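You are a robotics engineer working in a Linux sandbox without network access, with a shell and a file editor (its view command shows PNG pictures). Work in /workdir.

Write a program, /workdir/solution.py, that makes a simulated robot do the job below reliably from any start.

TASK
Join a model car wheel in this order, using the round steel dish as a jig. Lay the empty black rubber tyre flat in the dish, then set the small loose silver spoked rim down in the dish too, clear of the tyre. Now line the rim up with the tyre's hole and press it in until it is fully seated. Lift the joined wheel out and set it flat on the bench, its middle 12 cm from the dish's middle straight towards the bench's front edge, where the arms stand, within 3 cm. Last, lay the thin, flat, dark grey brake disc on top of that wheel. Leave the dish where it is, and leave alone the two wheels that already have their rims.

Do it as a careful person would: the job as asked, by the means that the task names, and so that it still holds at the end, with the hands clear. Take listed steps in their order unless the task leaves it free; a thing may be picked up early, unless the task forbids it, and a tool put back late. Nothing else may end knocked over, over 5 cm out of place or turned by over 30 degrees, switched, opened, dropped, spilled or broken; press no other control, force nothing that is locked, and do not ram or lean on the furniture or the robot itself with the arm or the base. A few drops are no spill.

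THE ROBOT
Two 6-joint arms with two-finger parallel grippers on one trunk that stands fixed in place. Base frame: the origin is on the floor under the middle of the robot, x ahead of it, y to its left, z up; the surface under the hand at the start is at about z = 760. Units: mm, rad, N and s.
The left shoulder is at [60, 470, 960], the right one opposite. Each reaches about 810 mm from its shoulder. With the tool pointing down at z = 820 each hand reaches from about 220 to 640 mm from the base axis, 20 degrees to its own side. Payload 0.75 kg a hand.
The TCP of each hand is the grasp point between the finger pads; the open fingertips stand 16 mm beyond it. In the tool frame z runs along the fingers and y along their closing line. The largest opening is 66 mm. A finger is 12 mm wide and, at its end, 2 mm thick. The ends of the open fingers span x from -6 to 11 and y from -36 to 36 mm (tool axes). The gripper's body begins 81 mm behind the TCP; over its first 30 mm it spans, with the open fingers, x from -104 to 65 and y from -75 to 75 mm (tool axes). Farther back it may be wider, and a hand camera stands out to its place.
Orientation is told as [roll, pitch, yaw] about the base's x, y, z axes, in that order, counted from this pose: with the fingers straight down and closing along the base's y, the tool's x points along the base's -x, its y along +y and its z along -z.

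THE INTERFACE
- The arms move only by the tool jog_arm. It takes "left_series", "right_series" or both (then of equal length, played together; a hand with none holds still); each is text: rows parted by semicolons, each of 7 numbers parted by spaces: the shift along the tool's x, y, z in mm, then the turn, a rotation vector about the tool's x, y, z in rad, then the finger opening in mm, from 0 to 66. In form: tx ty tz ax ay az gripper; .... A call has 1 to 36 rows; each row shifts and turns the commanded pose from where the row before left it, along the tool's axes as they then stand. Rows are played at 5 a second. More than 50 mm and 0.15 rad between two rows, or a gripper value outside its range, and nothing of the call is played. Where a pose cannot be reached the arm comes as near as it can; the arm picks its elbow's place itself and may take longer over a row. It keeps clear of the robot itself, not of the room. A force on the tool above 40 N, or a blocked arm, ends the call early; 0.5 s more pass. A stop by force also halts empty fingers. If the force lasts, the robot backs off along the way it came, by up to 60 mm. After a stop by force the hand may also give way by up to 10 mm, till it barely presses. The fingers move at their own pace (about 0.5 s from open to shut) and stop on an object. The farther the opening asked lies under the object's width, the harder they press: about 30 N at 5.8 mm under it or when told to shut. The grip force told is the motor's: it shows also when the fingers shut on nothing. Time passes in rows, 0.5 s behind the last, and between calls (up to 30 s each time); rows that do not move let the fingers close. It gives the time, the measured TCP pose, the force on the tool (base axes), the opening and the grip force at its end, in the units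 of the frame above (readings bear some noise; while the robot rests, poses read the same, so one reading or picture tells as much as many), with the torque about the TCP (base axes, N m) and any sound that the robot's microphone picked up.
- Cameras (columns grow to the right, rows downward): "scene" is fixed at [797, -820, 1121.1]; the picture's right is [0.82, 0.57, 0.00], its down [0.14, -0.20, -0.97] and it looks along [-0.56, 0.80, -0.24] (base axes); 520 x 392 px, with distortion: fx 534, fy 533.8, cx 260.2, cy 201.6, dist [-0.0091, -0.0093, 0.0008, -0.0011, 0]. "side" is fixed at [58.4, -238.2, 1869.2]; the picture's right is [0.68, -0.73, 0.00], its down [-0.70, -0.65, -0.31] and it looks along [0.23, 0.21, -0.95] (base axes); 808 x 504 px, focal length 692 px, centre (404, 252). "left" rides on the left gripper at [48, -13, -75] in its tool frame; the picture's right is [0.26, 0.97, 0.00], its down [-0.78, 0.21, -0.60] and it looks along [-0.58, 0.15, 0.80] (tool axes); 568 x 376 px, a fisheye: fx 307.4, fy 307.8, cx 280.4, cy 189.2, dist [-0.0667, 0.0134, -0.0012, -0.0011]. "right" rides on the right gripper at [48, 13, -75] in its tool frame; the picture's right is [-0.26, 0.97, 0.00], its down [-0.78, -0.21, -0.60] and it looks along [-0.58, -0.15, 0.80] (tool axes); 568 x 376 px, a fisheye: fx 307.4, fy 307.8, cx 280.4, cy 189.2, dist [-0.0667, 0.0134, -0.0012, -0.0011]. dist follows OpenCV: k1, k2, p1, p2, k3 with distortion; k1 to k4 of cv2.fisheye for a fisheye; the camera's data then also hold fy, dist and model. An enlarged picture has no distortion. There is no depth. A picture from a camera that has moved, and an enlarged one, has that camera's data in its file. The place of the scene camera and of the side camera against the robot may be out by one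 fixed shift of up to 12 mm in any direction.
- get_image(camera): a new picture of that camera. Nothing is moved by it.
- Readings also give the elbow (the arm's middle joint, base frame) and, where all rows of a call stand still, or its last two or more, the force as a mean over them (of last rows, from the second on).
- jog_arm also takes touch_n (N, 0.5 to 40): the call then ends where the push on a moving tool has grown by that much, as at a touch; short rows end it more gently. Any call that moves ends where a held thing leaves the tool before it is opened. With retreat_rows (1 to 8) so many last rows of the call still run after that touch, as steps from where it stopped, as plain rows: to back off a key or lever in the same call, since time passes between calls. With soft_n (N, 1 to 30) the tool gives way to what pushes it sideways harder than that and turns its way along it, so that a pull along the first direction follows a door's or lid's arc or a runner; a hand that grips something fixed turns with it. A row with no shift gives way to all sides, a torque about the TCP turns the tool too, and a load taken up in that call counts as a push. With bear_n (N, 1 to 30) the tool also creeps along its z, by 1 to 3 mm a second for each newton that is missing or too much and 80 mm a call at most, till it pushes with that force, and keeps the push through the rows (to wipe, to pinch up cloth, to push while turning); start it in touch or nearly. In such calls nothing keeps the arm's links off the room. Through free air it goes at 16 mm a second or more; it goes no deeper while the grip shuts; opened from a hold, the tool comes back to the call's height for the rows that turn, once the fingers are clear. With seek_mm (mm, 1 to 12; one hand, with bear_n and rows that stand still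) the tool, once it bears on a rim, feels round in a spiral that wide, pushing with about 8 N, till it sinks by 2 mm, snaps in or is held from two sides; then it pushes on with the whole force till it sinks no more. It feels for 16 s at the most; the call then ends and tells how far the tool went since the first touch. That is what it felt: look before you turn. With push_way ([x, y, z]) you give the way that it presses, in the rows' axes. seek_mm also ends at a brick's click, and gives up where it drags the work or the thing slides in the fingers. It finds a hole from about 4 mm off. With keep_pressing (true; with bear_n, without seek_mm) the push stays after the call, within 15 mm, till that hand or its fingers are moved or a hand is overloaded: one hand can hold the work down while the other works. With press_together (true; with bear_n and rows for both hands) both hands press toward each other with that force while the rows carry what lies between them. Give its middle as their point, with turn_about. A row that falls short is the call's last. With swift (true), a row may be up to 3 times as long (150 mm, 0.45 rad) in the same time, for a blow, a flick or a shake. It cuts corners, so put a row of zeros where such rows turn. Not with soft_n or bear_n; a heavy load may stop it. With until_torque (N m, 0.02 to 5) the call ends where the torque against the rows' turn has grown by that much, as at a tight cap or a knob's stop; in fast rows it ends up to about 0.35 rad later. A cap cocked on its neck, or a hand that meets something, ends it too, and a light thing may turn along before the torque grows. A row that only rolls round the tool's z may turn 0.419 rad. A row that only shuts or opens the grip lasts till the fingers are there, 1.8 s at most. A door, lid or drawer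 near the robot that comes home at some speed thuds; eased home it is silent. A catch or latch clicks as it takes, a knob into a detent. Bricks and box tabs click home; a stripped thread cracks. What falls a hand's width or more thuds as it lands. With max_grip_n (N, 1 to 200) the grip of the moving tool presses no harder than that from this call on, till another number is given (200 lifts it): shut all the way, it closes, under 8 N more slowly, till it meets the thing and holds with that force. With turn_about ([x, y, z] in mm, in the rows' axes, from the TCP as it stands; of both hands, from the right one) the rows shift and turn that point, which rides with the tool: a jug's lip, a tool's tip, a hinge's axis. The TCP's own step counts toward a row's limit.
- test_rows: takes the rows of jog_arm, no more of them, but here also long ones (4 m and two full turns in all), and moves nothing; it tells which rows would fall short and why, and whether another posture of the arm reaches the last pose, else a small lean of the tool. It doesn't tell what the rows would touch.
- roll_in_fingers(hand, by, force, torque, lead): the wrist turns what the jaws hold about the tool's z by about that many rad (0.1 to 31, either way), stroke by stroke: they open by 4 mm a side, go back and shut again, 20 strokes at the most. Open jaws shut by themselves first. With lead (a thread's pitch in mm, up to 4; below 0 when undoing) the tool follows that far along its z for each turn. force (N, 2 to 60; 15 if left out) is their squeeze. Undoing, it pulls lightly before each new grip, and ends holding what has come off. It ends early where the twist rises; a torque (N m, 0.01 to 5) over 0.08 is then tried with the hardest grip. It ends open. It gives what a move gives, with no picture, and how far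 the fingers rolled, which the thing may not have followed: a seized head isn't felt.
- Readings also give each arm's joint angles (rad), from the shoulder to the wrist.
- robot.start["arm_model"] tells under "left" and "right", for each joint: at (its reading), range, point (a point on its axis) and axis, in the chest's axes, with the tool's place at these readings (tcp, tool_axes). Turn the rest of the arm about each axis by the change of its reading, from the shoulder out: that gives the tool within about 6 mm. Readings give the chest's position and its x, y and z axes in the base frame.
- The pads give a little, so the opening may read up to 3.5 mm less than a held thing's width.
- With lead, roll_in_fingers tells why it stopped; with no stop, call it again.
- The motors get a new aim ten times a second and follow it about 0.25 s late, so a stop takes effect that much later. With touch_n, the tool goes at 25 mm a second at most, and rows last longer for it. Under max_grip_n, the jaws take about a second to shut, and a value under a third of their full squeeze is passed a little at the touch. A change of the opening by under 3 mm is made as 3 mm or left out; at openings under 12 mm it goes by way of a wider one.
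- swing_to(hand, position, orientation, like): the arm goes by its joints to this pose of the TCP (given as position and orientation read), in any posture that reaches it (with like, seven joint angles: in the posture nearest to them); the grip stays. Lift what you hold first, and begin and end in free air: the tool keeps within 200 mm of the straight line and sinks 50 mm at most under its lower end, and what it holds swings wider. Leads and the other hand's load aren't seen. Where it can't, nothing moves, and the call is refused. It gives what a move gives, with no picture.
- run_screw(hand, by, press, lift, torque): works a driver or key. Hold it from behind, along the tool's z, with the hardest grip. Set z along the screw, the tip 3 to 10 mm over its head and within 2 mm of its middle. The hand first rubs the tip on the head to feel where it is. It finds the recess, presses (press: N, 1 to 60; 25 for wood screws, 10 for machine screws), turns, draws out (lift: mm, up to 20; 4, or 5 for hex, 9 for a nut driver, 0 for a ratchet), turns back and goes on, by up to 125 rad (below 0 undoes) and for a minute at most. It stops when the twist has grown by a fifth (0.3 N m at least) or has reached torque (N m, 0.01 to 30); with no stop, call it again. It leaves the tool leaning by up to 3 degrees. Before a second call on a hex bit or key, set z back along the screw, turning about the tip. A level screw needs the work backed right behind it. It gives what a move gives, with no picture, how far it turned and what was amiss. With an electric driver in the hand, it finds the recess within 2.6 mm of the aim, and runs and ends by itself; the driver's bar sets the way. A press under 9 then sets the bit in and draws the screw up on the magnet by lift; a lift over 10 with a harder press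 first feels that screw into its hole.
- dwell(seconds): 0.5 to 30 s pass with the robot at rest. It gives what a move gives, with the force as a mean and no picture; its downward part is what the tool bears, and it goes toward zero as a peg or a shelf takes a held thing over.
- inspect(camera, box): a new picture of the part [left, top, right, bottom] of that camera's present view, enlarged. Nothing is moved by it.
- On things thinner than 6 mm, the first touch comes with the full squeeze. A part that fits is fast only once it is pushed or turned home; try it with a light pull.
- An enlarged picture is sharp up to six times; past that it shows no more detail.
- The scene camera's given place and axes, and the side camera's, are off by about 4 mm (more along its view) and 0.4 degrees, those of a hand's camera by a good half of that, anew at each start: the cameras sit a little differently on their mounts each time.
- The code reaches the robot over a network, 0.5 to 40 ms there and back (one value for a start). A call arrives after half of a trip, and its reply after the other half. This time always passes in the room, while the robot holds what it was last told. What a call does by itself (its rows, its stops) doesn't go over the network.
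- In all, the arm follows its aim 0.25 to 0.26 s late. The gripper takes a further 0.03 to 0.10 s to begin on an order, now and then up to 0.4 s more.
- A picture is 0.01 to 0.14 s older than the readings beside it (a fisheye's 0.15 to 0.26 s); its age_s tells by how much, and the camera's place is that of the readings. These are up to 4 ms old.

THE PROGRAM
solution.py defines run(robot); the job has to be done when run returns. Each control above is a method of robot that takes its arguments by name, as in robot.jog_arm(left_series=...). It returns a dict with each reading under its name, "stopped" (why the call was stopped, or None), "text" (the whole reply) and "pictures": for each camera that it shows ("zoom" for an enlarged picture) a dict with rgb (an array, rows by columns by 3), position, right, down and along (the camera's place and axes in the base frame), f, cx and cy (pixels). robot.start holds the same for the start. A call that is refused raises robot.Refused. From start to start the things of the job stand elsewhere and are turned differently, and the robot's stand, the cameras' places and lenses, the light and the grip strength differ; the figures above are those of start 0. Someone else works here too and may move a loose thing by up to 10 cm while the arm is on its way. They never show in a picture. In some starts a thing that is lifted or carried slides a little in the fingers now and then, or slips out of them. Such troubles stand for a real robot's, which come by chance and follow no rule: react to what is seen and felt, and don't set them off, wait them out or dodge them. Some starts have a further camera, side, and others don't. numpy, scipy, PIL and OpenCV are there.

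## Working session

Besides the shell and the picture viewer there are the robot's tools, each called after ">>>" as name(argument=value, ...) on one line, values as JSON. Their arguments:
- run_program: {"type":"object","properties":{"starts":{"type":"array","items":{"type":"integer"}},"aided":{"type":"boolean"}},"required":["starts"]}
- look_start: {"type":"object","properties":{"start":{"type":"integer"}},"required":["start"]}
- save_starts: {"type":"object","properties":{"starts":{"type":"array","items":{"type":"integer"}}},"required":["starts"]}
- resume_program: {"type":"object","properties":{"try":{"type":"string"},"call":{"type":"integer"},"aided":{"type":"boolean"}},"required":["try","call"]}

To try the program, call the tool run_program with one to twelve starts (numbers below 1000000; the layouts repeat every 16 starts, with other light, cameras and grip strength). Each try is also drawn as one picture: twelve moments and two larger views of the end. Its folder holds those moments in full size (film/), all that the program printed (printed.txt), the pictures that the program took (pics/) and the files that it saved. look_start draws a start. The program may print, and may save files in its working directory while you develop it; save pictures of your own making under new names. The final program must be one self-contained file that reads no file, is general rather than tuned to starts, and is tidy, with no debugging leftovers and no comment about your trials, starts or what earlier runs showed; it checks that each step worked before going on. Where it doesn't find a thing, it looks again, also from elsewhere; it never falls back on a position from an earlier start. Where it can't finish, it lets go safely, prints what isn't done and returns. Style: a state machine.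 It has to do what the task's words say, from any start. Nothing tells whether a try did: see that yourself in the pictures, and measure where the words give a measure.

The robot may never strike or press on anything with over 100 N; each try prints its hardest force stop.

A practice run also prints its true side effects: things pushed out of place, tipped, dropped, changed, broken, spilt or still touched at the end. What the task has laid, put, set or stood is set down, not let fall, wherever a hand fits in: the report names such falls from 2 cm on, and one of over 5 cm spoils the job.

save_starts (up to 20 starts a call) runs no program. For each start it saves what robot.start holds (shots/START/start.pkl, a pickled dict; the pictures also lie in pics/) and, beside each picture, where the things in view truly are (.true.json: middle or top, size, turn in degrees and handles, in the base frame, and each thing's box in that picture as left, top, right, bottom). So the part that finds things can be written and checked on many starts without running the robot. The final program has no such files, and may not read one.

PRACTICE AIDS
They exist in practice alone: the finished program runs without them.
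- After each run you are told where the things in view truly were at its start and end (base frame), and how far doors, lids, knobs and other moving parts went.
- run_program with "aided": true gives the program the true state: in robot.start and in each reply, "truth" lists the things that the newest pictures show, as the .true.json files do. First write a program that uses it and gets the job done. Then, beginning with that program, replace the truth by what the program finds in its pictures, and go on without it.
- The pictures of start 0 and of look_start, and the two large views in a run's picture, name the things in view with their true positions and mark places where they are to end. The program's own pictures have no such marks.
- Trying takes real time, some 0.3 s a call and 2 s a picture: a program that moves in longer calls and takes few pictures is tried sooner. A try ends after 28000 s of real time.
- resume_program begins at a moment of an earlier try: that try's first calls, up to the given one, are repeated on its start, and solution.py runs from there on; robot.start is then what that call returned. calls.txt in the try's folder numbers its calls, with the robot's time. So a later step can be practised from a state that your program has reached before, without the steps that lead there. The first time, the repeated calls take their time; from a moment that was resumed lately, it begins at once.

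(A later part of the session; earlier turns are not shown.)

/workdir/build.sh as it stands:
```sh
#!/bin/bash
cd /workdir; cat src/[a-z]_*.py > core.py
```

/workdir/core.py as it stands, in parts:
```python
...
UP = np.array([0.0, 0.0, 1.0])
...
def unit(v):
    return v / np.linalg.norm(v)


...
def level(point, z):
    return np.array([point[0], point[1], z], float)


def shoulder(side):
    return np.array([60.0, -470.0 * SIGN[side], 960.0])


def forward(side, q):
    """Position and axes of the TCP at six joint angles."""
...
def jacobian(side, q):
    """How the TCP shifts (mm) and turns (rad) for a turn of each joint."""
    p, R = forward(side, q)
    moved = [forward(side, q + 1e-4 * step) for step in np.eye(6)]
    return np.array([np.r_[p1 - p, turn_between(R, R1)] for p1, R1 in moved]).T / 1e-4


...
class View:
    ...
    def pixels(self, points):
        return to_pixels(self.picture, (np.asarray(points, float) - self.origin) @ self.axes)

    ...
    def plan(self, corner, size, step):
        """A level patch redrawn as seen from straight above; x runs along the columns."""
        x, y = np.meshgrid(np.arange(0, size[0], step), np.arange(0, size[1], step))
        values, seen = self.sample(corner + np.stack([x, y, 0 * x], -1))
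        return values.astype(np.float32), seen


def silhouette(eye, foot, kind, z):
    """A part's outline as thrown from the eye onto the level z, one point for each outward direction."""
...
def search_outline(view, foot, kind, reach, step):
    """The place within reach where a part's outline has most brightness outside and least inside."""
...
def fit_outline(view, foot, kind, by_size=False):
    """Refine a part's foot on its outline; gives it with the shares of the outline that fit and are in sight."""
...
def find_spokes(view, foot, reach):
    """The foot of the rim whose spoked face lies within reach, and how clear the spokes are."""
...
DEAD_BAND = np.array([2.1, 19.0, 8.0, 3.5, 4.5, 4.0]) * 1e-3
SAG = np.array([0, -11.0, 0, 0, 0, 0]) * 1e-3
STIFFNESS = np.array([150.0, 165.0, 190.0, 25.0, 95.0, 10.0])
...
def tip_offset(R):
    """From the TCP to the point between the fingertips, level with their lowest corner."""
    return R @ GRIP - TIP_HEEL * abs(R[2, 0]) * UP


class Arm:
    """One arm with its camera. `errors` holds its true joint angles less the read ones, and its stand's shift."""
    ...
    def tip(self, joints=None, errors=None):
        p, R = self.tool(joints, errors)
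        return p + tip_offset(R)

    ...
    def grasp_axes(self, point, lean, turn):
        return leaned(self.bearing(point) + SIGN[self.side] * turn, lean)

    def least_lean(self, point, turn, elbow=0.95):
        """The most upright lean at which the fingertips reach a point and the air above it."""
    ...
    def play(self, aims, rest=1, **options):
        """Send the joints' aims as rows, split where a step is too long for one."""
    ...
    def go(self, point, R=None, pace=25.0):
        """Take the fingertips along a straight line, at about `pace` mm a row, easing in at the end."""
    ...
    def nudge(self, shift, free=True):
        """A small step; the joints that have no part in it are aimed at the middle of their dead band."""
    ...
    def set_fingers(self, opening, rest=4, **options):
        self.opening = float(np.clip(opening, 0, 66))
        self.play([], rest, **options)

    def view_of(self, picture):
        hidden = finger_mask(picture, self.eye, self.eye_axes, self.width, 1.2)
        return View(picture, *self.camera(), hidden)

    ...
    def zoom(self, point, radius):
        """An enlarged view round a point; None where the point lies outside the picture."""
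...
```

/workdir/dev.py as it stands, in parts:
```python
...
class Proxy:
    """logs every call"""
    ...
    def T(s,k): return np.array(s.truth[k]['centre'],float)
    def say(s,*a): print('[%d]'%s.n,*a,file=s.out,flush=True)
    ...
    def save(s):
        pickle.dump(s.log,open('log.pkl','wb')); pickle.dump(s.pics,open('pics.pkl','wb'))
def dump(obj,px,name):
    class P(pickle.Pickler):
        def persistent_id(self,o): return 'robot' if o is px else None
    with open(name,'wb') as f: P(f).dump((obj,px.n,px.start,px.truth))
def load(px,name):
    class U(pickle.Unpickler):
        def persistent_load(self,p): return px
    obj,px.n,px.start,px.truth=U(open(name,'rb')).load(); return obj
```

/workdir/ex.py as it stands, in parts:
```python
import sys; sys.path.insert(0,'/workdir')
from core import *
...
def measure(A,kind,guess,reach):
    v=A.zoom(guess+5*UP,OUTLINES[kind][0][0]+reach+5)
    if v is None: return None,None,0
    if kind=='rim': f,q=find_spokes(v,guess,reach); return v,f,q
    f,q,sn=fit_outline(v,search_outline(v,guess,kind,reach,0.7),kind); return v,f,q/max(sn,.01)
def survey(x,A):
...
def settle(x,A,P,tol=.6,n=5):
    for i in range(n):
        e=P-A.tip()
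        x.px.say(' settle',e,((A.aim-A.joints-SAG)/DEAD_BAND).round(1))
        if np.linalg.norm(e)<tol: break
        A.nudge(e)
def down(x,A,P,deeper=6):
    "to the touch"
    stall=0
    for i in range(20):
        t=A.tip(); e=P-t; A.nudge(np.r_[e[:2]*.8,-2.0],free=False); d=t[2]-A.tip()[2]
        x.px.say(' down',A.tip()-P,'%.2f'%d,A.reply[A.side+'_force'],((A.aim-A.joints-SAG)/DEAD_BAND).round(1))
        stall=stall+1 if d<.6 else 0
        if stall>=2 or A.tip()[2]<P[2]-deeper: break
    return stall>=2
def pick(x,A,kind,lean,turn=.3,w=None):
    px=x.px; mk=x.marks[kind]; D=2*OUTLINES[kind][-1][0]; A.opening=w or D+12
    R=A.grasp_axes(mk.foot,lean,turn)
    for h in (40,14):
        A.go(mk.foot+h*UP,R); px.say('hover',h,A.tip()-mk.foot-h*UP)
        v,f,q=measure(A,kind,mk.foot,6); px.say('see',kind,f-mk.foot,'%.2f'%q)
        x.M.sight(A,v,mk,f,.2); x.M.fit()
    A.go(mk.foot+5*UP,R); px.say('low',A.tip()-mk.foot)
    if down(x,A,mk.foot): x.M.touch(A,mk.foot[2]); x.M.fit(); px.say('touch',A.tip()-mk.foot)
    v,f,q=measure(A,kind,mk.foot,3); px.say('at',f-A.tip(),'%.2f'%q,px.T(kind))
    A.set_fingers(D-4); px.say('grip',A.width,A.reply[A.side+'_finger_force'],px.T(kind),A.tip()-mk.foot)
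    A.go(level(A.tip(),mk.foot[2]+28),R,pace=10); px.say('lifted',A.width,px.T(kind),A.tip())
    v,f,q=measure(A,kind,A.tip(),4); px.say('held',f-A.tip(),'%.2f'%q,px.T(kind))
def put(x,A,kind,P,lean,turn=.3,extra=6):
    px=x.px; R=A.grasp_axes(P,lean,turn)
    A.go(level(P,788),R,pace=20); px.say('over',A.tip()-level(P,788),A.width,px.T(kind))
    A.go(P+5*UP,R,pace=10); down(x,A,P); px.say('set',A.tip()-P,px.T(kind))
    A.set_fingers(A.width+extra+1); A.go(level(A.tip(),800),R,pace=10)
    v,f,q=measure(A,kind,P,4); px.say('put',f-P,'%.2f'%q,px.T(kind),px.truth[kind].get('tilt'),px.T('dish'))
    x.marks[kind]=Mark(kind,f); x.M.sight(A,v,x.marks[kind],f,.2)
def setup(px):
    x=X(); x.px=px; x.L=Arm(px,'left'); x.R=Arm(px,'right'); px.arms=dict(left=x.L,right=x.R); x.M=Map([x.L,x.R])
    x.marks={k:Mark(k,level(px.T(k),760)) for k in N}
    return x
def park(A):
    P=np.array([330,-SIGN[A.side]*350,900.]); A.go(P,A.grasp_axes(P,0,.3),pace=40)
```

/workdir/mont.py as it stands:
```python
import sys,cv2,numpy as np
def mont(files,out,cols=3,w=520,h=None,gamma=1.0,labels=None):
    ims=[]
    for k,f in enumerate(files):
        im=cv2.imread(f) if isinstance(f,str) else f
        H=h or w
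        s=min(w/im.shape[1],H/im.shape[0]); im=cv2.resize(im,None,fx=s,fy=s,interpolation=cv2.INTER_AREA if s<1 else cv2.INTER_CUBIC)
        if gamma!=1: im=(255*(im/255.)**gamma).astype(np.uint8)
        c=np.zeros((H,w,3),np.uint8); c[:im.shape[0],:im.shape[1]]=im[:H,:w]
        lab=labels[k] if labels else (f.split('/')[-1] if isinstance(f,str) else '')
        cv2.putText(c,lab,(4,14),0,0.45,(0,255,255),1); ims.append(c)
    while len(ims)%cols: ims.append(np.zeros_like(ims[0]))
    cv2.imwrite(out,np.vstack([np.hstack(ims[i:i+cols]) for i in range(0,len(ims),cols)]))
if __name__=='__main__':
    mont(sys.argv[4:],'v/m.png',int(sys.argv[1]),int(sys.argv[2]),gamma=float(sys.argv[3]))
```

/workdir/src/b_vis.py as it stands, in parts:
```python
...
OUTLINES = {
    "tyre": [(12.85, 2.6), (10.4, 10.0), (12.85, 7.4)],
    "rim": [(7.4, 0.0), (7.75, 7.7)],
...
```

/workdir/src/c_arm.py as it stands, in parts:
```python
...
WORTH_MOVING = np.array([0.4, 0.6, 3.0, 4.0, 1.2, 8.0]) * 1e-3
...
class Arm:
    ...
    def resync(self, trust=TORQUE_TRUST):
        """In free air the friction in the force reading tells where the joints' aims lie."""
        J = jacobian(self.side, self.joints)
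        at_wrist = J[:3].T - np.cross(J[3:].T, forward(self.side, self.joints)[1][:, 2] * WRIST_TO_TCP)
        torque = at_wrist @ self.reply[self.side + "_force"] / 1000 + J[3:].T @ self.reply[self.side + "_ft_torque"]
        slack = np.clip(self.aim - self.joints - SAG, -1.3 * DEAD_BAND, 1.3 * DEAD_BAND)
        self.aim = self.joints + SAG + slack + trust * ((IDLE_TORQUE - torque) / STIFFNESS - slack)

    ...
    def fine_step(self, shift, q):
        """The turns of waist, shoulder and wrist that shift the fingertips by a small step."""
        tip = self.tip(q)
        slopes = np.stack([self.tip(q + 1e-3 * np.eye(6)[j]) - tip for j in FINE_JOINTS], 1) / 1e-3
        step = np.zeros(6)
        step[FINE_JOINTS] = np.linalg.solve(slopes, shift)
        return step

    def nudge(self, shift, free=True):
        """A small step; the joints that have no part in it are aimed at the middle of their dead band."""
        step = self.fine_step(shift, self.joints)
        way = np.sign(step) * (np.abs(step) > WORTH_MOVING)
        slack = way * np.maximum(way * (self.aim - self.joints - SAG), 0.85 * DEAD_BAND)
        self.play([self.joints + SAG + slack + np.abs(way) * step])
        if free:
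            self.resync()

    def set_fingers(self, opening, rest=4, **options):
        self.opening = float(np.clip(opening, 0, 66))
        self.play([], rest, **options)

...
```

```bash
cd /workdir && cat >> ex.py <<'E'
def gapto(x,A,h,say=True):
    px=x.px; ty=x.marks['tyre']
    v=A.zoom(ty.foot+10*UP,24); fr,q=find_spokes(v,A.tip()-h*UP,3); ft,q2,sn=fit_outline(v,search_outline(v,ty.foot,'tyre',3,.5),'tyre')
    if say: px.say('  look held',(fr-A.tip())[:2],'%.2f'%q,'tyre',(ft-ty.foot)[:2],'%.2f %.2f'%(q2,sn),'est',fr-ft,'true',px.T('rim')-px.T('tyre')+UP,px.truth['rim']['tilt'])
    return fr,ft
def press(x,A,f):
    q=A.joints; J=jacobian(A.side,q); p,R=forward(A.side,q); Jt=J[:3].T+np.cross(J[3:].T,tip_offset(R))
    A.play([q+SAG+Jt@[0,0,-f]/1000/STIFFNESS+np.eye(6)[1]*DEAD_BAND],rest=2)
def extra(A): return A.reply['text'].split('chest axes')[1].split(']]')[1].strip()
E
cat > solution.py <<'E'
import sys; sys.path.insert(0,'/workdir')
from ex import *
def run(robot):
    px=Proxy(robot); rng=np.random.default_rng(0)
    try:
        x=setup(px); A=x.L; park(x.R); survey(x,A)
        dish=x.marks['dish'].foot; lean=A.least_lean(dish+[8,-8,0],.3); px.say('lean',lean*57.3)
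        u=A.grasp_axes(dish,0,.3)[:,0]
        px.tag='tyre'; pick(x,A,'tyre',lean); put(x,A,'tyre',dish+11*u+3.7*UP,lean)
        px.tag='rim'; pick(x,A,'rim',lean); put(x,A,'rim',dish-15*u+3.7*UP,lean)
        rim=x.marks['rim']; ty=x.marks['tyre']; R=A.grasp_axes(rim.foot,lean,.3); px.tag='regrip'
        A.opening=24; A.go(rim.foot+14*UP,R); v,f,q=measure(A,'rim',rim.foot,4); px.say('see',f-rim.foot,q)
        A.go(f+6*UP,R,pace=8); settle(x,A,f+3.3*UP,tol=.8)
        A.set_fingers(9); px.say('grip',A.width,A.reply['left_finger_force'],A.tip()-f,px.T('rim'))
        h=A.tip()[2]-f[2]; top=ty.foot[2]+10
        A.go(level(A.tip(),top+h+8),R,pace=8); px.say('up',A.width,A.tip(),px.T('rim'))
        px.tag='insert'; P=ty.foot.copy()
        for k in range(12):
            A.go(level(P,top+h+7),R,pace=8)
            fr,ft=gapto(x,A,h,False); ty.foot[:2]=ft[:2]; P=ft-(fr-A.tip())
            a=rng.uniform(0,6.28); off=np.array([np.cos(a),np.sin(a),0])*(0 if k==11 else rng.uniform(0,1.3))
            A.go(level(P+off,top+h+3),R,pace=8)
            for i in range(3):
                e=level(P+off,top+h+2)-A.tip()
                if np.hypot(*e[:2])<.4: break
                A.nudge(e*[1,1,0])
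            px.say('trial',k,'off',off[:2]); gapto(x,A,h); tr=[]
            for i in range(7):
                t=A.tip(); A.nudge(np.array([0,0,-2.]),free=False); e=A.tip()-level(P,top+h); tr.append('(%.1f %.1f|%.1f)'%tuple(e))
                if i>1 and t[2]-A.tip()[2]<.3 and (A.aim-A.joints-SAG)[1]>1.3*DEAD_BAND[1]: break
            px.say('  ',' '.join(tr),A.reply['left_force'],extra(A)); gapto(x,A,h)
            if k<11: A.go(level(A.tip(),top+h+7),R,pace=8)
        A.set_fingers(19); px.say('open',px.T('rim')-px.T('tyre'),extra(A)); A.go(level(A.tip(),795),R,pace=8); A.zoom(ty.foot+10*UP,24); px.say('off',px.truth['rim'],px.truth['tyre'])
        dump(x,px,'state2.pkl'); px.say('saved')
    finally: px.save()
E
```

```text
(no output)
```

>>> run_program(starts=[4], aided=true)

```text
start 4: the program ran to its end; ended at 230 s after 246 calls; force stops 0; side effects: tyre/cap doesn't lie flat; picture: runs/012_start4/film.png
truly, at the start (base frame, mm): front model tyre middle [352.0, 19.0, 765.0], turned -127.0 degrees; steel parts dish middle [473.0, -11.0, 768.0], turned -90.0 degrees; front silver model wheel middle [390.0, 100.0, 764.0], turned -90.0 degrees; bench front strip top [315.0, 50.0, 760.0], turned -90.0 degrees; grey brake disc middle [347.0, -200.0, 762.0], turned 117.0 degrees; steel tweezers middle [456.0, -250.0, 764.0], turned -90.0 degrees; tweezers leaf middle [452.0, -250.0, 763.0], turned to -0.0 degrees (shut 0.0, open 4.0); red cabin tub middle [506.0, 103.0, 771.0], turned -70.0 degrees; black chassis pan middle [667.0, -105.0, 770.0], turned -90.0 degrees; small clear bag middle [630.0, 38.0, 763.0]; red headlamp cover pair middle [658.0, 26.0, 761.0], turned -99.0 degrees; red car seat middle [625.0, 251.0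, 771.0], turned -150.0 degrees; instruction sheet middle [704.0, -237.0, 760.0], its own corners [[576.0, -146.0, 760.0], [575.0, -328.0, 760.0], [832.0, -328.0, 760.0], [833.0, -147.0, 760.0]], 100% lying open; model engine middle [718.0, -107.0, 774.0], turned -90.0 degrees; kit box lid middle [595.0, -432.0, 780.0], turned 0.0 degrees; left-hand red intake duct middle [647.0, 215.0, 765.0], turned -52.0 degrees
truly, at the end (base frame, mm): front model tyre middle [499.0, -42.0, 769.0], turned -109.0 degrees; steel parts dish middle [486.0, -28.0, 768.0], turned -87.0 degrees; front silver model wheel middle [478.0, -48.0, 772.0], turned -72.0 degrees; bench front strip top [315.0, 50.0, 760.0], turned -90.0 degrees; grey brake disc middle [347.0, -200.0, 762.0], turned 117.0 degrees; red cabin tub middle [506.0, 103.0, 771.0], turned -70.0 degrees; small clear bag middle [630.0, 38.0, 763.0]; red headlamp cover pair middle [658.0, 26.0, 761.0], turned -99.0 degrees; black chassis pan middle [667.0, -105.0, 770.0], turned -90.0 degrees; steel tweezers middle [456.0, -250.0, 764.0], turned -90.0 degrees; tweezers leaf middle [452.0, -250.0, 763.0], turned to -0.0 degrees (shut 0.0, open 4.0); toothpick middle [687.0, 30.0, 766.0], turned -171.0 degrees; red dashboard middle [693.0, 16.0, 769.0], turned -169.0 degrees; black rear subframe middle [727.0, 41.0, 762.0], turned -110.0 degrees; model engine middle [718.0, -107.0, 774.0], turned -90.0 degrees; toothpick middle [698.0, 86.0, 761.0], turned -100.0 degrees
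truly, parts that move: tweezers leaf turns from 0 (shut) to 4 (open) degrees: -0 at the start, -0 to -0 on the way, -0 at the end
```

```bash
cd /workdir && cat runs/012_start4/log.txt
```

```text
[4] eye True [ 44.81 -13.54 -70.55]
[6] survey ['tyre', 'rim'] 0.77 [-0.81 -0.19  0.13]
[9] survey ['tyre', 'dish', 'rim'] 0.84 [-0.62  2.94 -8.85]
[12] survey ['tyre', 'disc', 'dish', 'rim'] 0.73 [ 4.31  8.51 -0.73]
[15] survey ['tyre', 'dish'] 0.00 [3.78 0.59 3.03]
[18] survey ['tyre'] 0.07 [-0.83  0.88 -2.11]
[18] fit 0.19020838147287614 0.6142335478317034 [-0.   -0.11  0.39 -4.11  0.68  1.47] [ 0.    0.   -2.81] {'tyre': array([5.32, 8.99]), 'rim': array([ 3.05, 10.17]), 'dish': array([ 6.15, 11.06]), 'disc': array([9.3 , 6.73])}
[18] lean 23.001694212033268
[19] hover 40 [0.25 1.38 1.69]
[20] see tyre [-0.94 -0.41  0.  ] 0.55
[21] hover 14 [ 0.02 -0.87  0.49]
[22] see tyre [-0.18  0.06  0.  ] 0.55
[23] low [-1.44  0.71  3.18]
[24]  down [-1.62  1.03  0.34] 2.84 [-7.1, 10.9, 6.0] [ 0.1  0.9 -0.  -0.7 -2.4  2.1]
[25]  down [ 0.49 -1.    0.47] -0.12 [-4.4, 6.2, 9.5] [-0.1  1.1  0.1 -1.1 -1.8  3. ]
[26]  down [ 0.66 -1.05  0.47] -0.01 [-1.1, 3.6, 8.6] [-1.   1.3  0.   0.2  0.2 -0.1]
[26] touch [ 0.64 -1.06  0.18]
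[27] at [-0.76  1.07 -0.18] 0.62 [352.  19. 765.]
[28] grip 25.4 31.3 [352.  19. 765.] [-0.5  -1.75  0.11]
[29] lifted 25.4 [353.  18. 792.] [356.32  25.3  786.86]
[30] held [-0.24  1.13  0.  ] 0.56 [353.  18. 792.]
[31] over [-1.5  -0.29 -3.82] 25.4 [476. -21. 789.]
[33]  down [ 0.8  -0.16  0.55] 2.40 [-10.8, 10.4, 4.0] [ 1.   1.2 -0.5 -0.1  1.5 -0.7]
[34]  down [ 1.01 -0.56  0.56] -0.01 [-1.2, 2.8, 6.4] [ 1.3  1.3  0.1 -0.3  0.3  0.7]
[35]  down [ 1.13 -0.72  0.48] 0.08 [0.5, -1.6, 7.9] [ 0.5  1.4  0.1 -1.3  1.3  1.1]
[35] set [ 1.13 -0.72  0.48] [479. -21. 769.]
[38] put [0.01 0.87 0.  ] 0.56 [478. -21. 769.] 0 [472. -11. 768.]
[39] hover 40 [1.4  0.37 3.31]
[40] see rim [ 0.16 -0.22  0.  ] 0.87
[41] hover 14 [1.07 0.37 1.35]
[42] see rim [-0.15 -0.08  0.  ] 0.80
[43] low [-0.36  0.13  3.98]
[44]  down [-0.56 -0.39  2.24] 1.74 [-4.0, 3.0, 6.1] [ 1.4  0.9  0.1 -2.  -1.8  1.6]
[45]  down [-0.95 -0.45 -0.49] 2.73 [-4.6, 3.5, 5.7] [ 0.   0.8  0.1 -2.2 -2.2  3. ]
[46]  down [ 2.01 -1.63 -0.64] 0.15 [-0.6, 0.2, 5.4] [-1.   1.   0.  -1.   0.2  1.1]
[47]  down [ 1.08 -0.64 -1.21] 0.57 [-7.6, 4.8, 4.9] [-0.8  1.1  0.1  0.2  0.8 -1.5]
[47] touch [ 1.1  -0.62 -0.92]
[48] at [-1.14  0.74  0.92] 0.78 [390. 100. 764.]
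[49] grip 13.9 19.6 [390.  99. 764.] [-0.07 -1.6  -0.71]
[50] lifted 14.2 [389.  98. 793.] [391.13 106.82 787.9 ]
[51] held [-0.51  0.94  0.  ] 0.69 [389.  98. 793.]
[52] over [-0.93  1.86 -1.89] 14.2 [466.   5. 790.]
[54]  down [-0.42  0.62  0.16] 0.23 [-10.1, 11.3, 5.5] [ 1.1  1.1 -0.  -0.2 -1.7 -0.2]
[55]  down [ 1.14 -1.27  0.33] -0.17 [-4.9, 6.3, 7.8] [ 1.2  1.1  0.7 -0.4 -1.9  0.3]
[55] set [ 1.14 -1.27  0.33] [468.   2. 768.]
[58] put [-0.5  -0.36  0.  ] 0.83 [467.   1. 768.] 0 [472. -14. 768.]
[60] see [-0.48 -0.32  0.  ] 0.818768166634894
[61]  settle [ 0.79 -0.07 -2.03] [ 0.7  0.9  0.8 -0.7 -0.9  0.1]
[62]  settle [ 0.81 -0.04 -0.26] [-1.   0.9 -0.1  0.3 -1.1 -0.8]
[63]  settle [ 1.09 -0.51  1.94] [-1.3  0.9 -0.4 -0.  -0.9 -0.1]
[64]  settle [-0.39 -0.73  1.32] [-0.4 -0.8  0.2  0.2 -0.9 -0.2]
[65]  settle [-0.55 -0.76  0.91] [ 1.2 -0.9 -0.6 -0.1  0.3 -0.6]
[67] grip 13.9 33.1 [-0.51 -0.54  3.26] [466.   1. 769.]
[68] up 13.9 [469.9   10.86 785.21] [466.   0. 787.]
[74] trial 0 off [-0.23 -0.27]
[75]   look held [-0.17 -0.13] 0.74 tyre [ 0.07 -0.11] 0.44 0.51 est [ 0.23  0.19 12.15] true [ 0. -1. 13.] 0
[80]    (1.0 -0.6|1.6) (1.4 -1.0|1.6) (1.0 -0.8|-1.2) (1.3 -1.2|-1.7) (2.1 -2.4|-1.6) [2.6, -2.3, 6.5] 
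[81]   look held [-0.21 -0.08] 0.75 tyre [-0.52 -1.3 ] 0.18 0.43 est [ 2.6  -1.03  8.44] true [ 1. -1.  9.] 1
[87] trial 1 off [0.02 0.01]
[88]   look held [-0.2  -0.12] 0.74 tyre [-0.06 -0.17] 0.37 0.50 est [ 0.27  0.13 12.69] true [ 1. -1. 13.] 0
[95]    (0.4 -0.3|1.6) (0.4 -0.3|-1.3) (1.0 -1.0|-1.2) (2.3 -2.6|-1.2) (4.2 -4.4|-1.2) (6.3 -6.4|-1.1) (8.4 -8.7|-1.2) [-17.7, 17.6, 3.1] 
[96]   look held [-0.23 -0.07] 0.74 tyre [-1.15 -0.23] 0.11 0.41 est [ 9.44 -8.4   8.82] true [ 1. -2. 10.] 2
[103] trial 2 off [ 0.46 -1.1 ]
[104]   look held [-0.16 -0.1 ] 0.74 tyre [ 3.95 -2.66] 0.30 0.62 est [-2.8   2.25 15.78] true [-5.  3. 16.] 0
[111]    (2.3 -1.1|6.1) (1.5 -0.3|2.2) (1.7 -0.6|2.1) (1.6 -0.4|-0.5) (3.6 -1.3|-0.5) (3.7 -1.3|-0.9) (4.1 -1.6|-0.8) [-14.9, 14.7, 6.6] 
[112]   look held [-0.2  -0.13] 0.75 tyre [-0.26  2.2 ] 0.12 0.37 est [ 4.34 -3.77  9.17] true [-3.  3. 10.] 1
[119] trial 3 off [-0.74 -0.59]
[120]   look held [-0.21 -0.11] 0.74 tyre [ 4.47 -2.72] 0.24 0.62 est [-4.38  1.54 15.06] true [-8.  2. 16.] 0
[127]    (1.7 -1.4|3.2) (2.7 -1.3|3.0) (4.1 -1.6|1.2) (5.3 -1.4|-0.4) (5.5 -1.4|-0.7) (6.3 -2.5|-0.8) (6.7 -2.9|-1.4) [-13.4, 14.4, 7.7] 
[128]   look held [-0.23 -0.07] 0.74 tyre [-3.03 -2.58] 0.12 0.63 est [ 9.64 -0.22  8.62] true [-2.  1.  9.] 2
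[135] trial 4 off [-1.17 -0.33]
[136]   look held [-0.14 -0.15] 0.74 tyre [-0.74 -4.22] 0.20 0.62 est [-0.56  3.45 14.08] true [-10.   1.  14.] 1
[143]    (-1.1 -2.2|4.2) (-1.1 -1.9|2.9) (-0.5 -2.8|2.1) (-0.0 -3.4|1.7) (-0.1 -3.6|-0.5) (0.2 -4.2|-0.9) (0.5 -4.4|-1.1) [-12.2, 14.0, 6.8] 
[144]   look held [-0.21 -0.11] 0.73 tyre [ 1.32 -0.36] 0.09 0.45 est [-0.88 -3.99  8.92] true [-8. -2. 10.] 1
[151] trial 5 off [ 0. -0.]
[152]   look held [-0.11 -0.15] 0.75 tyre [-0.31 -2.71] 0.19 0.60 est [-0.4   3.33 15.46] true [-11.   1.  16.] 0
[158]    (-0.2 0.4|5.1) (-0.4 0.4|2.7) (-0.2 -0.2|1.6) (-0.6 0.2|-0.8) (0.3 -1.1|-1.0) (0.4 -1.2|-1.1) [-13.6, 15.4, 7.5] 
[159]   look held [-0.18 -0.14] 0.75 tyre [5.03 1.98] 0.19 0.60 est [-4.71 -3.18  8.94] true [-11.   0.  10.] 1
[164] trial 6 off [ 0.03 -0.03]
[165]   look held [-0.16 -0.12] 0.75 tyre [ 0.7 -3.6] 0.19 0.61 est [-0.33  3.66 15.31] true [-9.  2. 16.] 1
[171]    (0.3 -1.5|4.6) (0.1 -1.4|3.4) (0.8 -3.3|3.1) (0.6 -4.3|0.0) (0.5 -4.6|-0.6) (0.8 -4.9|-0.6) [-6.3, 7.3, 6.0] 
[172]   look held [-0.23 -0.09] 0.74 tyre [-4.   -1.66] 0.15 0.37 est [ 4.73 -3.18  9.39] true [-8. -3. 10.] 2
[179] trial 7 off [-0.03 -0.23]
[180]   look held [-0.21 -0.14] 0.73 tyre [ 0.27 -2.97] 0.16 0.60 est [-1.41  2.18 17.15] true [-12.  -1.  18.] 1
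[187]    (-1.0 -0.7|6.1) (0.0 -1.9|6.1) (-0.4 -1.2|3.2) (-0.3 -1.3|1.8) (-0.1 -1.4|-0.2) (-0.1 -1.5|-0.5) (0.8 -2.5|-0.8) [-1.3, 1.4, 5.9] 
[188]   look held [-0.16 -0.1 ] 0.74 tyre [-3.84  1.12] 0.15 0.38 est [ 4.65 -3.6   9.16] true [-10.  -2.  10.] 1
[192] trial 8 off [ 0.46 -0.53]
[193]   look held [-0.18 -0.14] 0.73 tyre [-0.98 -4.76] 0.16 0.60 est [ 1.53  4.53 13.81] true [-8.  1. 14.] 0
[197]    (0.8 -0.4|3.8) (1.7 -0.9|2.6) (1.2 -0.4|-0.6) (1.8 -1.1|-0.7) [2.3, -2.4, 5.4] 
[198]   look held [-0.2  -0.14] 0.72 tyre [-2.5  3. ] 0.00 0.35 est [ 4.27 -4.07  9.34] true [-7.  0. 10.] 0
[205] trial 9 off [-0.17  0.52]
[206]   look held [-0.18 -0.13] 0.75 tyre [ 0.2  -2.47] 0.22 0.58 est [-0.42  3.14 16.47] true [-9.  1. 17.] 0
[213]    (1.3 -0.1|6.7) (0.6 0.7|3.2) (1.5 0.0|2.0) (2.4 0.3|0.1) (3.3 -0.5|0.3) (4.7 -1.2|-1.1) (5.7 -2.4|-0.9) [-9.0, 9.0, 6.4] 
[214]   look held [-0.25 -0.08] 0.74 tyre [1.94 1.54] 0.16 0.37 est [ 3.69 -3.85  9.07] true [-5. -1. 10.] 2
[218] trial 10 off [0.16 0.03]
[219]   look held [-0.19 -0.1 ] 0.74 tyre [-0.55 -4.16] 0.16 0.60 est [ 0.67  4.19 14.98] true [-10.  -2.  15.] 0
[226]    (0.4 0.0|3.0) (0.8 -0.8|-0.3) (1.5 -2.8|-0.2) (2.7 -4.1|-0.5) (5.1 -6.1|-0.0) (6.1 -7.3|-0.3) (8.7 -8.6|-0.3) [-19.1, 20.8, 3.2] 
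[227]   look held [-0.26 -0.07] 0.73 tyre [-0.5  1.5] 0.00 0.36 est [  9.04 -10.01   9.74] true [-6. -6. 10.] 2
[234] trial 11 off [-0. -0.]
[235]   look held [-0.2  -0.14] 0.72 tyre [-2.04 -4.32] 0.17 0.60 est [ 2.28  4.26 16.95] true [-14.  -1.  17.] 1
[242]    (-0.2 0.1|5.1) (-0.3 0.3|1.8) (-0.3 0.4|-0.3) (0.4 -0.2|-0.5) (0.9 -1.0|-0.2) (1.0 -1.3|-0.7) (1.7 -2.0|-0.9) [-0.1, 1.7, 6.3] 
[243]   look held [-0.17 -0.14] 0.74 tyre [-2.4   2.08] 0.14 0.37 est [ 4.1  -4.05  9.13] true [-13.  -2.  10.] 1
[244] open [-19.  -5.   3.] 
[246] off {'name': 'front silver model wheel', 'centre': [478.0, -48.0, 772.0], 'size': [15.0, 15.0, 8.0], 'yaw': -72.0, 'tilt': 90, 'foot_top_z': [761.0, 782.0]} {'name': 'front model tyre', 'centre': [499.0, -42.0, 769.0], 'size': [26.0, 25.0, 10.0], 'yaw': -109.0, 'tilt': 0, 'foot_top_z': [764.0, 774.0]}
[246] saved
```

```bash
cd /workdir && cat > pv.py <<'E'
import pickle
from core import *
np.set_printoptions(linewidth=220,suppress=True,precision=2)
def loadviews(d):
    out=[]
    for p in pickle.load(open(f'runs/{d}/pics.pkl','rb')):
        a=p['arm']; A=Arm.__new__(Arm); A.__dict__.update(a); out.append((p,A))
    return out
def rect(v,c,half,n=500):
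    vals,seen=v.plan(c-[half,half,0],(2*half,2*half),2*half/n); return vals,seen
E
python3 - <<'E'
import sys; sys.path.insert(0,'/workdir')
from pv import *
from mont import mont
V=loadviews('012_start4'); last=V[-1][1]; ims=[];lab=[]
for i,(p,A) in enumerate(V):
    if p['n'] in (20,22,27,30,38,75,81,88):
        if p['n']!=30: A.errors=[a for q,a in V if q['n']==38][0].errors
        v=A.view_of(p['pic']); g={20:(357.3,28,760),22:(357.3,28,760),27:(357.3,28,760),30:(356.3,26.3,786.7)}.get(p['n'],(482,-11,763.7)); g=np.array(g,float)
        f=search_outline(v,g,'tyre',6,.5); f1,q,sn=fit_outline(v,f,'tyre'); f2,q2,_=fit_outline(v,f1,'tyre',True)
        print(p['n'],f1,'%.2f %.2f'%(q,sn),f2,'%.2f'%q2,'dist %.1f'%np.linalg.norm(v.origin-f1),unit(v.origin-f1))
        im=(255*(p['pic']['rgb'][:,:,::-1]/255.)**.5).astype(np.uint8).copy()
        for u in v.pixels(silhouette(v.origin,f2,'tyre',f2[2]+7.4)): cv2.circle(im,tuple(np.round(u*16).astype(int)),12,(0,0,255),-1,cv2.LINE_AA,4)
        ims.append(im); lab.append(str(p['n']))
mont(ims,'v/m.png',4,480,labels=lab)
E
```

```text
20 [355.41  26.97 760.  ] 0.53 1.00 [355.6   27.31 765.06] 1.00 dist 140.5 [0.12 0.   0.99]
22 [355.26  26.93 760.  ] 0.57 1.00 [355.48  27.21 764.44] 1.00 dist 113.2 [ 0.14 -0.03  0.99]
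27 [355.38  27.08 760.  ] 0.62 1.00 [355.32  27.04 763.74] 0.97 dist 99.6 [ 0.14 -0.02  0.99]
30 [356.11  26.42 786.7 ] 0.38 0.66 [356.39  26.77 790.46] 0.63 dist 99.5 [ 0.14 -0.03  0.99]
38 [481.77  -9.55 763.7 ] 0.57 1.00 [481.82  -9.86 769.66] 1.00 dist 135.0 [ 0.12 -0.    0.99]
75 [481.58 -13.18 763.7 ] 0.42 0.51 [481.87 -12.7  768.28] 0.50 dist 114.4 [0.13 0.   0.99]
81 [480.92 -14.45 763.7 ] 0.20 0.42 [482.79 -14.15 767.96] 0.44 dist 111.1 [ 0.15 -0.    0.99]
88 [482.69 -14.35 763.7 ] 0.38 0.51 [482.91 -13.87 768.24] 0.49 dist 114.9 [0.13 0.   0.99]
```

View /workdir/v/m.png

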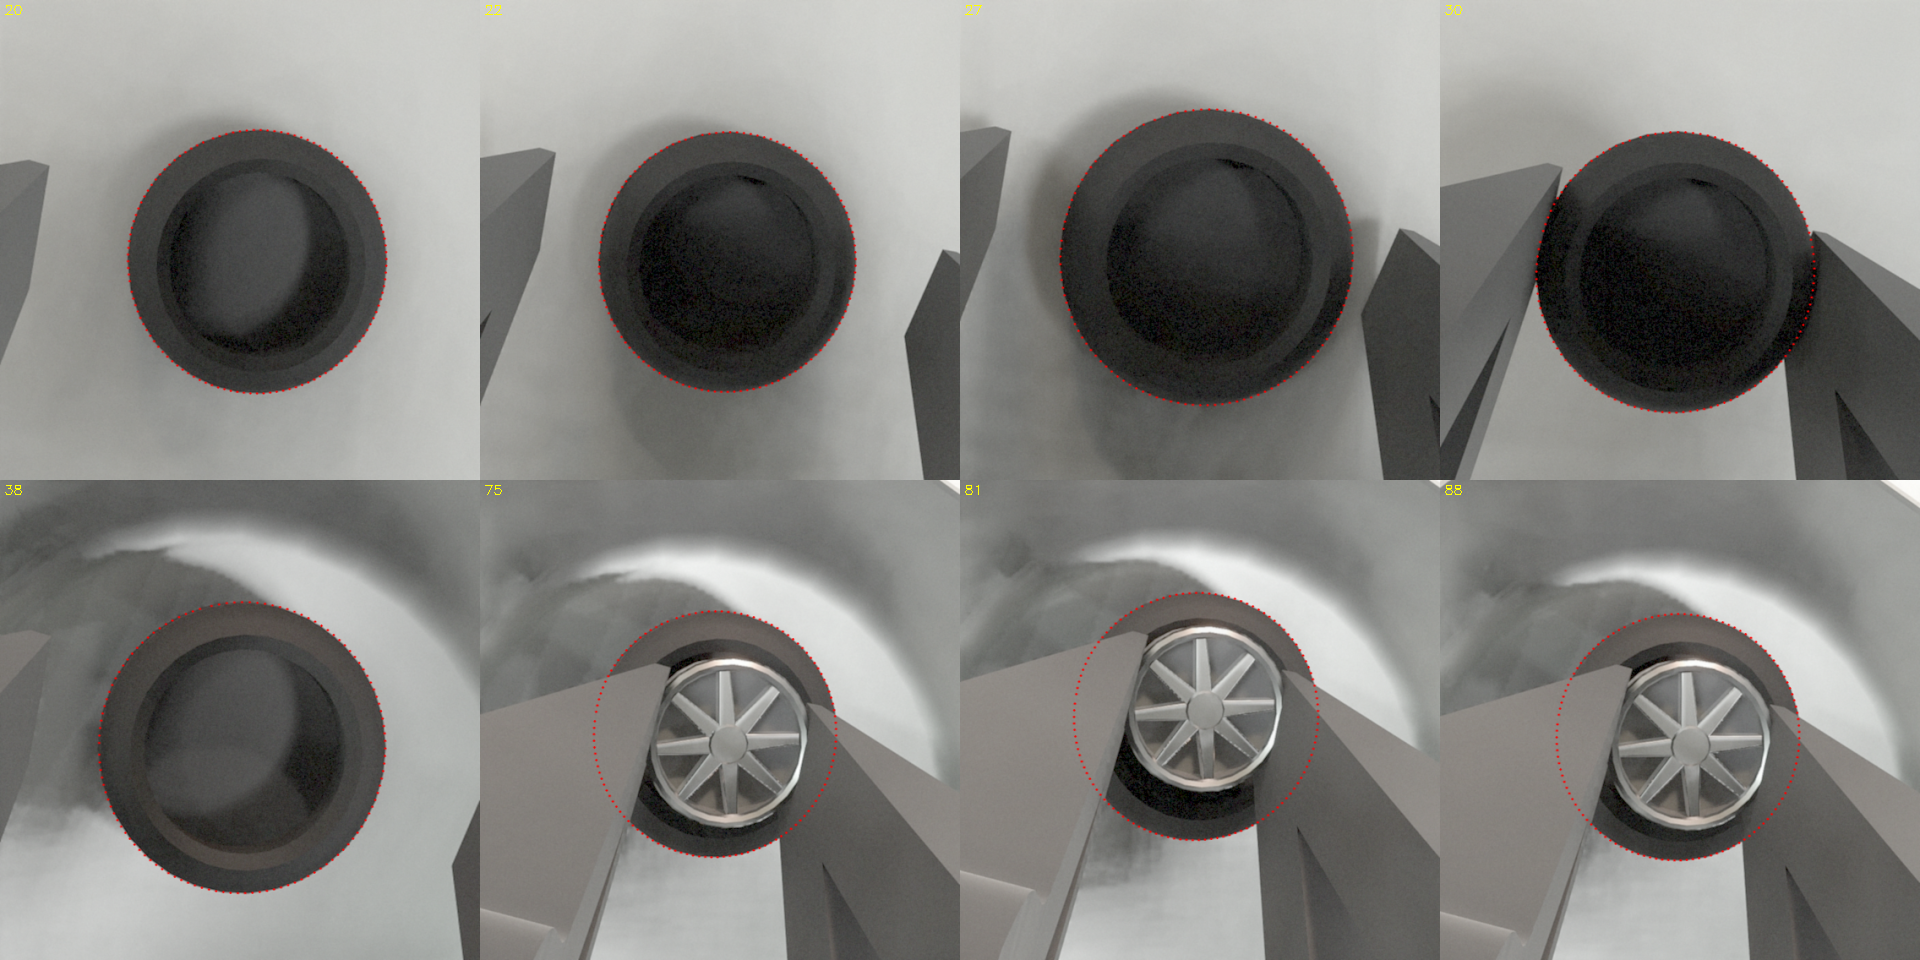

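```bash
cd /workdir && python3 - <<'E'
s=open('src/b_vis.py').read()
s=s.replace('"tyre": [(12.85, 2.6), (10.4, 10.0), (12.85, 7.4)]','"tyre": [(13.33, 2.6), (10.6, 10.0), (13.33, 7.4)]')
open('src/b_vis.py','w').write(s)
s=open('src/c_arm.py').read()
a=s.index('    def nudge('); b=s.index('    def set_fingers(')
s=s[:a]+'''    def turn_joints(self, step):
        """A small step; the joints that have no part in it are aimed at the middle of their dead band."""
        way = np.sign(step) * (np.abs(step) > WORTH_MOVING)
        slack = way * np.maximum(way * (self.aim - self.joints - SAG), 0.85 * DEAD_BAND)
        self.play([self.joints + SAG + slack + np.abs(way) * step])

    def nudge(self, shift):
        self.turn_joints(self.fine_step(shift, self.joints))
        self.resync()

    def slope(self, point):
        """The way on which the shoulder alone lifts the fingertips from a point, for one mm of height."""
        arm = point - shoulder(self.side)
        return UP - level(arm, 0) * arm[2] / (arm[0] ** 2 + arm[1] ** 2)

    def line_up(self, point, within, tries=4):
        """Bring the fingertips onto the line on which they will sink to a point."""
        for _ in range(tries):
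            tip = self.tip()
            miss = point + (tip[2] - point[2]) * self.slope(point) - tip
            if np.linalg.norm(miss) < within:
                return True
            self.nudge(miss)
        return False

    def sink(self, lowest):
        """Lower the hand by the shoulder alone till it rests on something; False if it got down to `lowest`."""
        heights = [self.tip()[2]]
        while heights[-1] > lowest and len(heights) < 25:
            self.turn_joints(np.eye(6)[1] * 0.005)
            heights.append(self.tip()[2])
            if len(heights) > 2 and heights[-3] - heights[-1] < 0.7:
                self.turn_joints(np.zeros(6))
                return True
        return False

'''+s[b:]
open('src/c_arm.py','w').write(s)
s=open('ex.py').read()
a=s.index('def down('); b=s.index('def pick(')
s=s[:a]+'''def down(x,A,P,R,deeper=6):
    A.go(P+4*A.slope(P),R,pace=10); A.line_up(P,.8); n=x.px.n; ok=A.sink(P[2]-deeper); x.px.say(' down',ok,x.px.n-n,A.tip()-P,A.reply[A.side+'_force']); return ok
'''+s[b:]
s=s.replace("    A.go(mk.foot+5*UP,R); px.say('low',A.tip()-mk.foot)\n","").replace("down(x,A,mk.foot)","down(x,A,mk.foot,R)").replace("A.go(P+5*UP,R,pace=10); down(x,A,P)","down(x,A,P,R)")
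s=s.replace("search_outline(v,ty.foot,'tyre',3,.5),'tyre')","search_outline(v,ty.foot,'tyre',6,.5),'tyre'); fz=fit_outline(v,ft,'tyre',True)[0]").replace("'%.2f %.2f'%(q2,sn)","'%.2f %.2f z%.1f'%(q2,sn,fz[2]-ft[2])")
open('ex.py','w').write(s)
s=open('solution.py').read()
a=s.index("        px.tag='insert'"); b=s.index("        A.set_fingers(19)")
s=s[:a]+'''        px.tag='insert'; P=ty.foot.copy()
        for k in range(16):
            A.go(level(P,top+h+6),R,pace=8)
            fr,ft=gapto(x,A,h,False); ty.foot[:2]=ft[:2]; P=level(ft-(fr-A.tip()),top+h-1.2)
            a=rng.uniform(0,6.28); off=np.array([np.cos(a),np.sin(a),0])*(0 if k in(0,1,15) else rng.uniform(0,1.3))
            A.go(P+off+4*A.slope(P),R,pace=8); ok=A.line_up(P+off,.4); e=A.tip()-P; e=e-e[2]*A.slope(P)
            px.say('trial',k,'off',off[:2],'lined',e[:2],'h %.1f'%(A.tip()-P)[2]); gapto(x,A,h)
            A.sink(top-3); px.say('  depth %.1f'%(top+h-A.tip()[2]),(A.tip()-P)[:2],A.reply['left_force'],extra(A)); gapto(x,A,h)
            if k<15: A.go(level(A.tip(),top+h+6),R,pace=8)
'''+s[b:]
s=s.replace("3.3*UP,tol=.8","3.8*UP,tol=.8")
open('solution.py','w').write(s)
E
./build.sh
```

```text
(no output)
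```

>>> run_program(starts=[4], aided=true)

```text
start 4: the program ran to its end; ended at 279 s after 305 calls; force stops 0; side effects: tyre/cap doesn't lie flat; picture: runs/013_start4/film.png
truly, at the start (base frame, mm): front model tyre middle [352.0, 19.0, 765.0], turned -127.0 degrees; steel parts dish middle [473.0, -11.0, 768.0], turned -90.0 degrees; front silver model wheel middle [390.0, 100.0, 764.0], turned -90.0 degrees; bench front strip top [315.0, 50.0, 760.0], turned -90.0 degrees; grey brake disc middle [347.0, -200.0, 762.0], turned 117.0 degrees; steel tweezers middle [456.0, -250.0, 764.0], turned -90.0 degrees; tweezers leaf middle [452.0, -250.0, 763.0], turned to -0.0 degrees (shut 0.0, open 4.0); red cabin tub middle [506.0, 103.0, 771.0], turned -70.0 degrees; black chassis pan middle [667.0, -105.0, 770.0], turned -90.0 degrees; small clear bag middle [630.0, 38.0, 763.0]; red headlamp cover pair middle [658.0, 26.0, 761.0], turned -99.0 degrees; red car seat middle [625.0, 251.0, 771.0], turned -150.0 degrees; instruction sheet middle [704.0, -237.0, 760.0], its own corners [[576.0, -146.0, 760.0], [575.0, -328.0, 760.0], [832.0, -328.0, 760.0], [833.0, -147.0, 760.0]], 100% lying open; model engine middle [718.0, -107.0, 774.0], turned -90.0 degrees; kit box lid middle [595.0, -432.0, 780.0], turned 0.0 degrees; left-hand red intake duct middle [647.0, 215.0, 765.0], turned -52.0 degrees
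truly, at the end (base frame, mm): front model tyre middle [483.0, -31.0, 769.0], turned -116.0 degrees; steel parts dish middle [477.0, -16.0, 768.0], turned -90.0 degrees; front silver model wheel middle [483.0, -30.0, 776.0], turned -95.0 degrees; bench front strip top [315.0, 50.0, 760.0], turned -90.0 degrees; grey brake disc middle [347.0, -200.0, 762.0], turned 117.0 degrees; red cabin tub middle [506.0, 103.0, 771.0], turned -70.0 degrees; small clear bag middle [630.0, 38.0, 763.0]; red headlamp cover pair middle [658.0, 26.0, 761.0], turned -99.0 degrees; black chassis pan middle [667.0, -105.0, 770.0], turned -90.0 degrees; toothpick middle [687.0, 30.0, 766.0], turned -171.0 degrees; steel tweezers middle [456.0, -250.0, 764.0], turned -90.0 degrees; red dashboard middle [693.0, 16.0, 769.0], turned -169.0 degrees; tweezers leaf middle [452.0, -250.0, 763.0], turned to -0.0 degrees (shut 0.0, open 4.0); toothpick middle [698.0, 86.0, 761.0], turned -100.0 degrees; black rear subframe middle [727.0, 41.0, 762.0], turned -110.0 degrees; black exhaust manifold middle [724.0, 30.0, 761.0], turned -80.0 degrees
truly, parts that move: tweezers leaf turns from 0 (shut) to 4 (open) degrees: -0 at the start, -0 to -0 on the way, -0 at the end
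```

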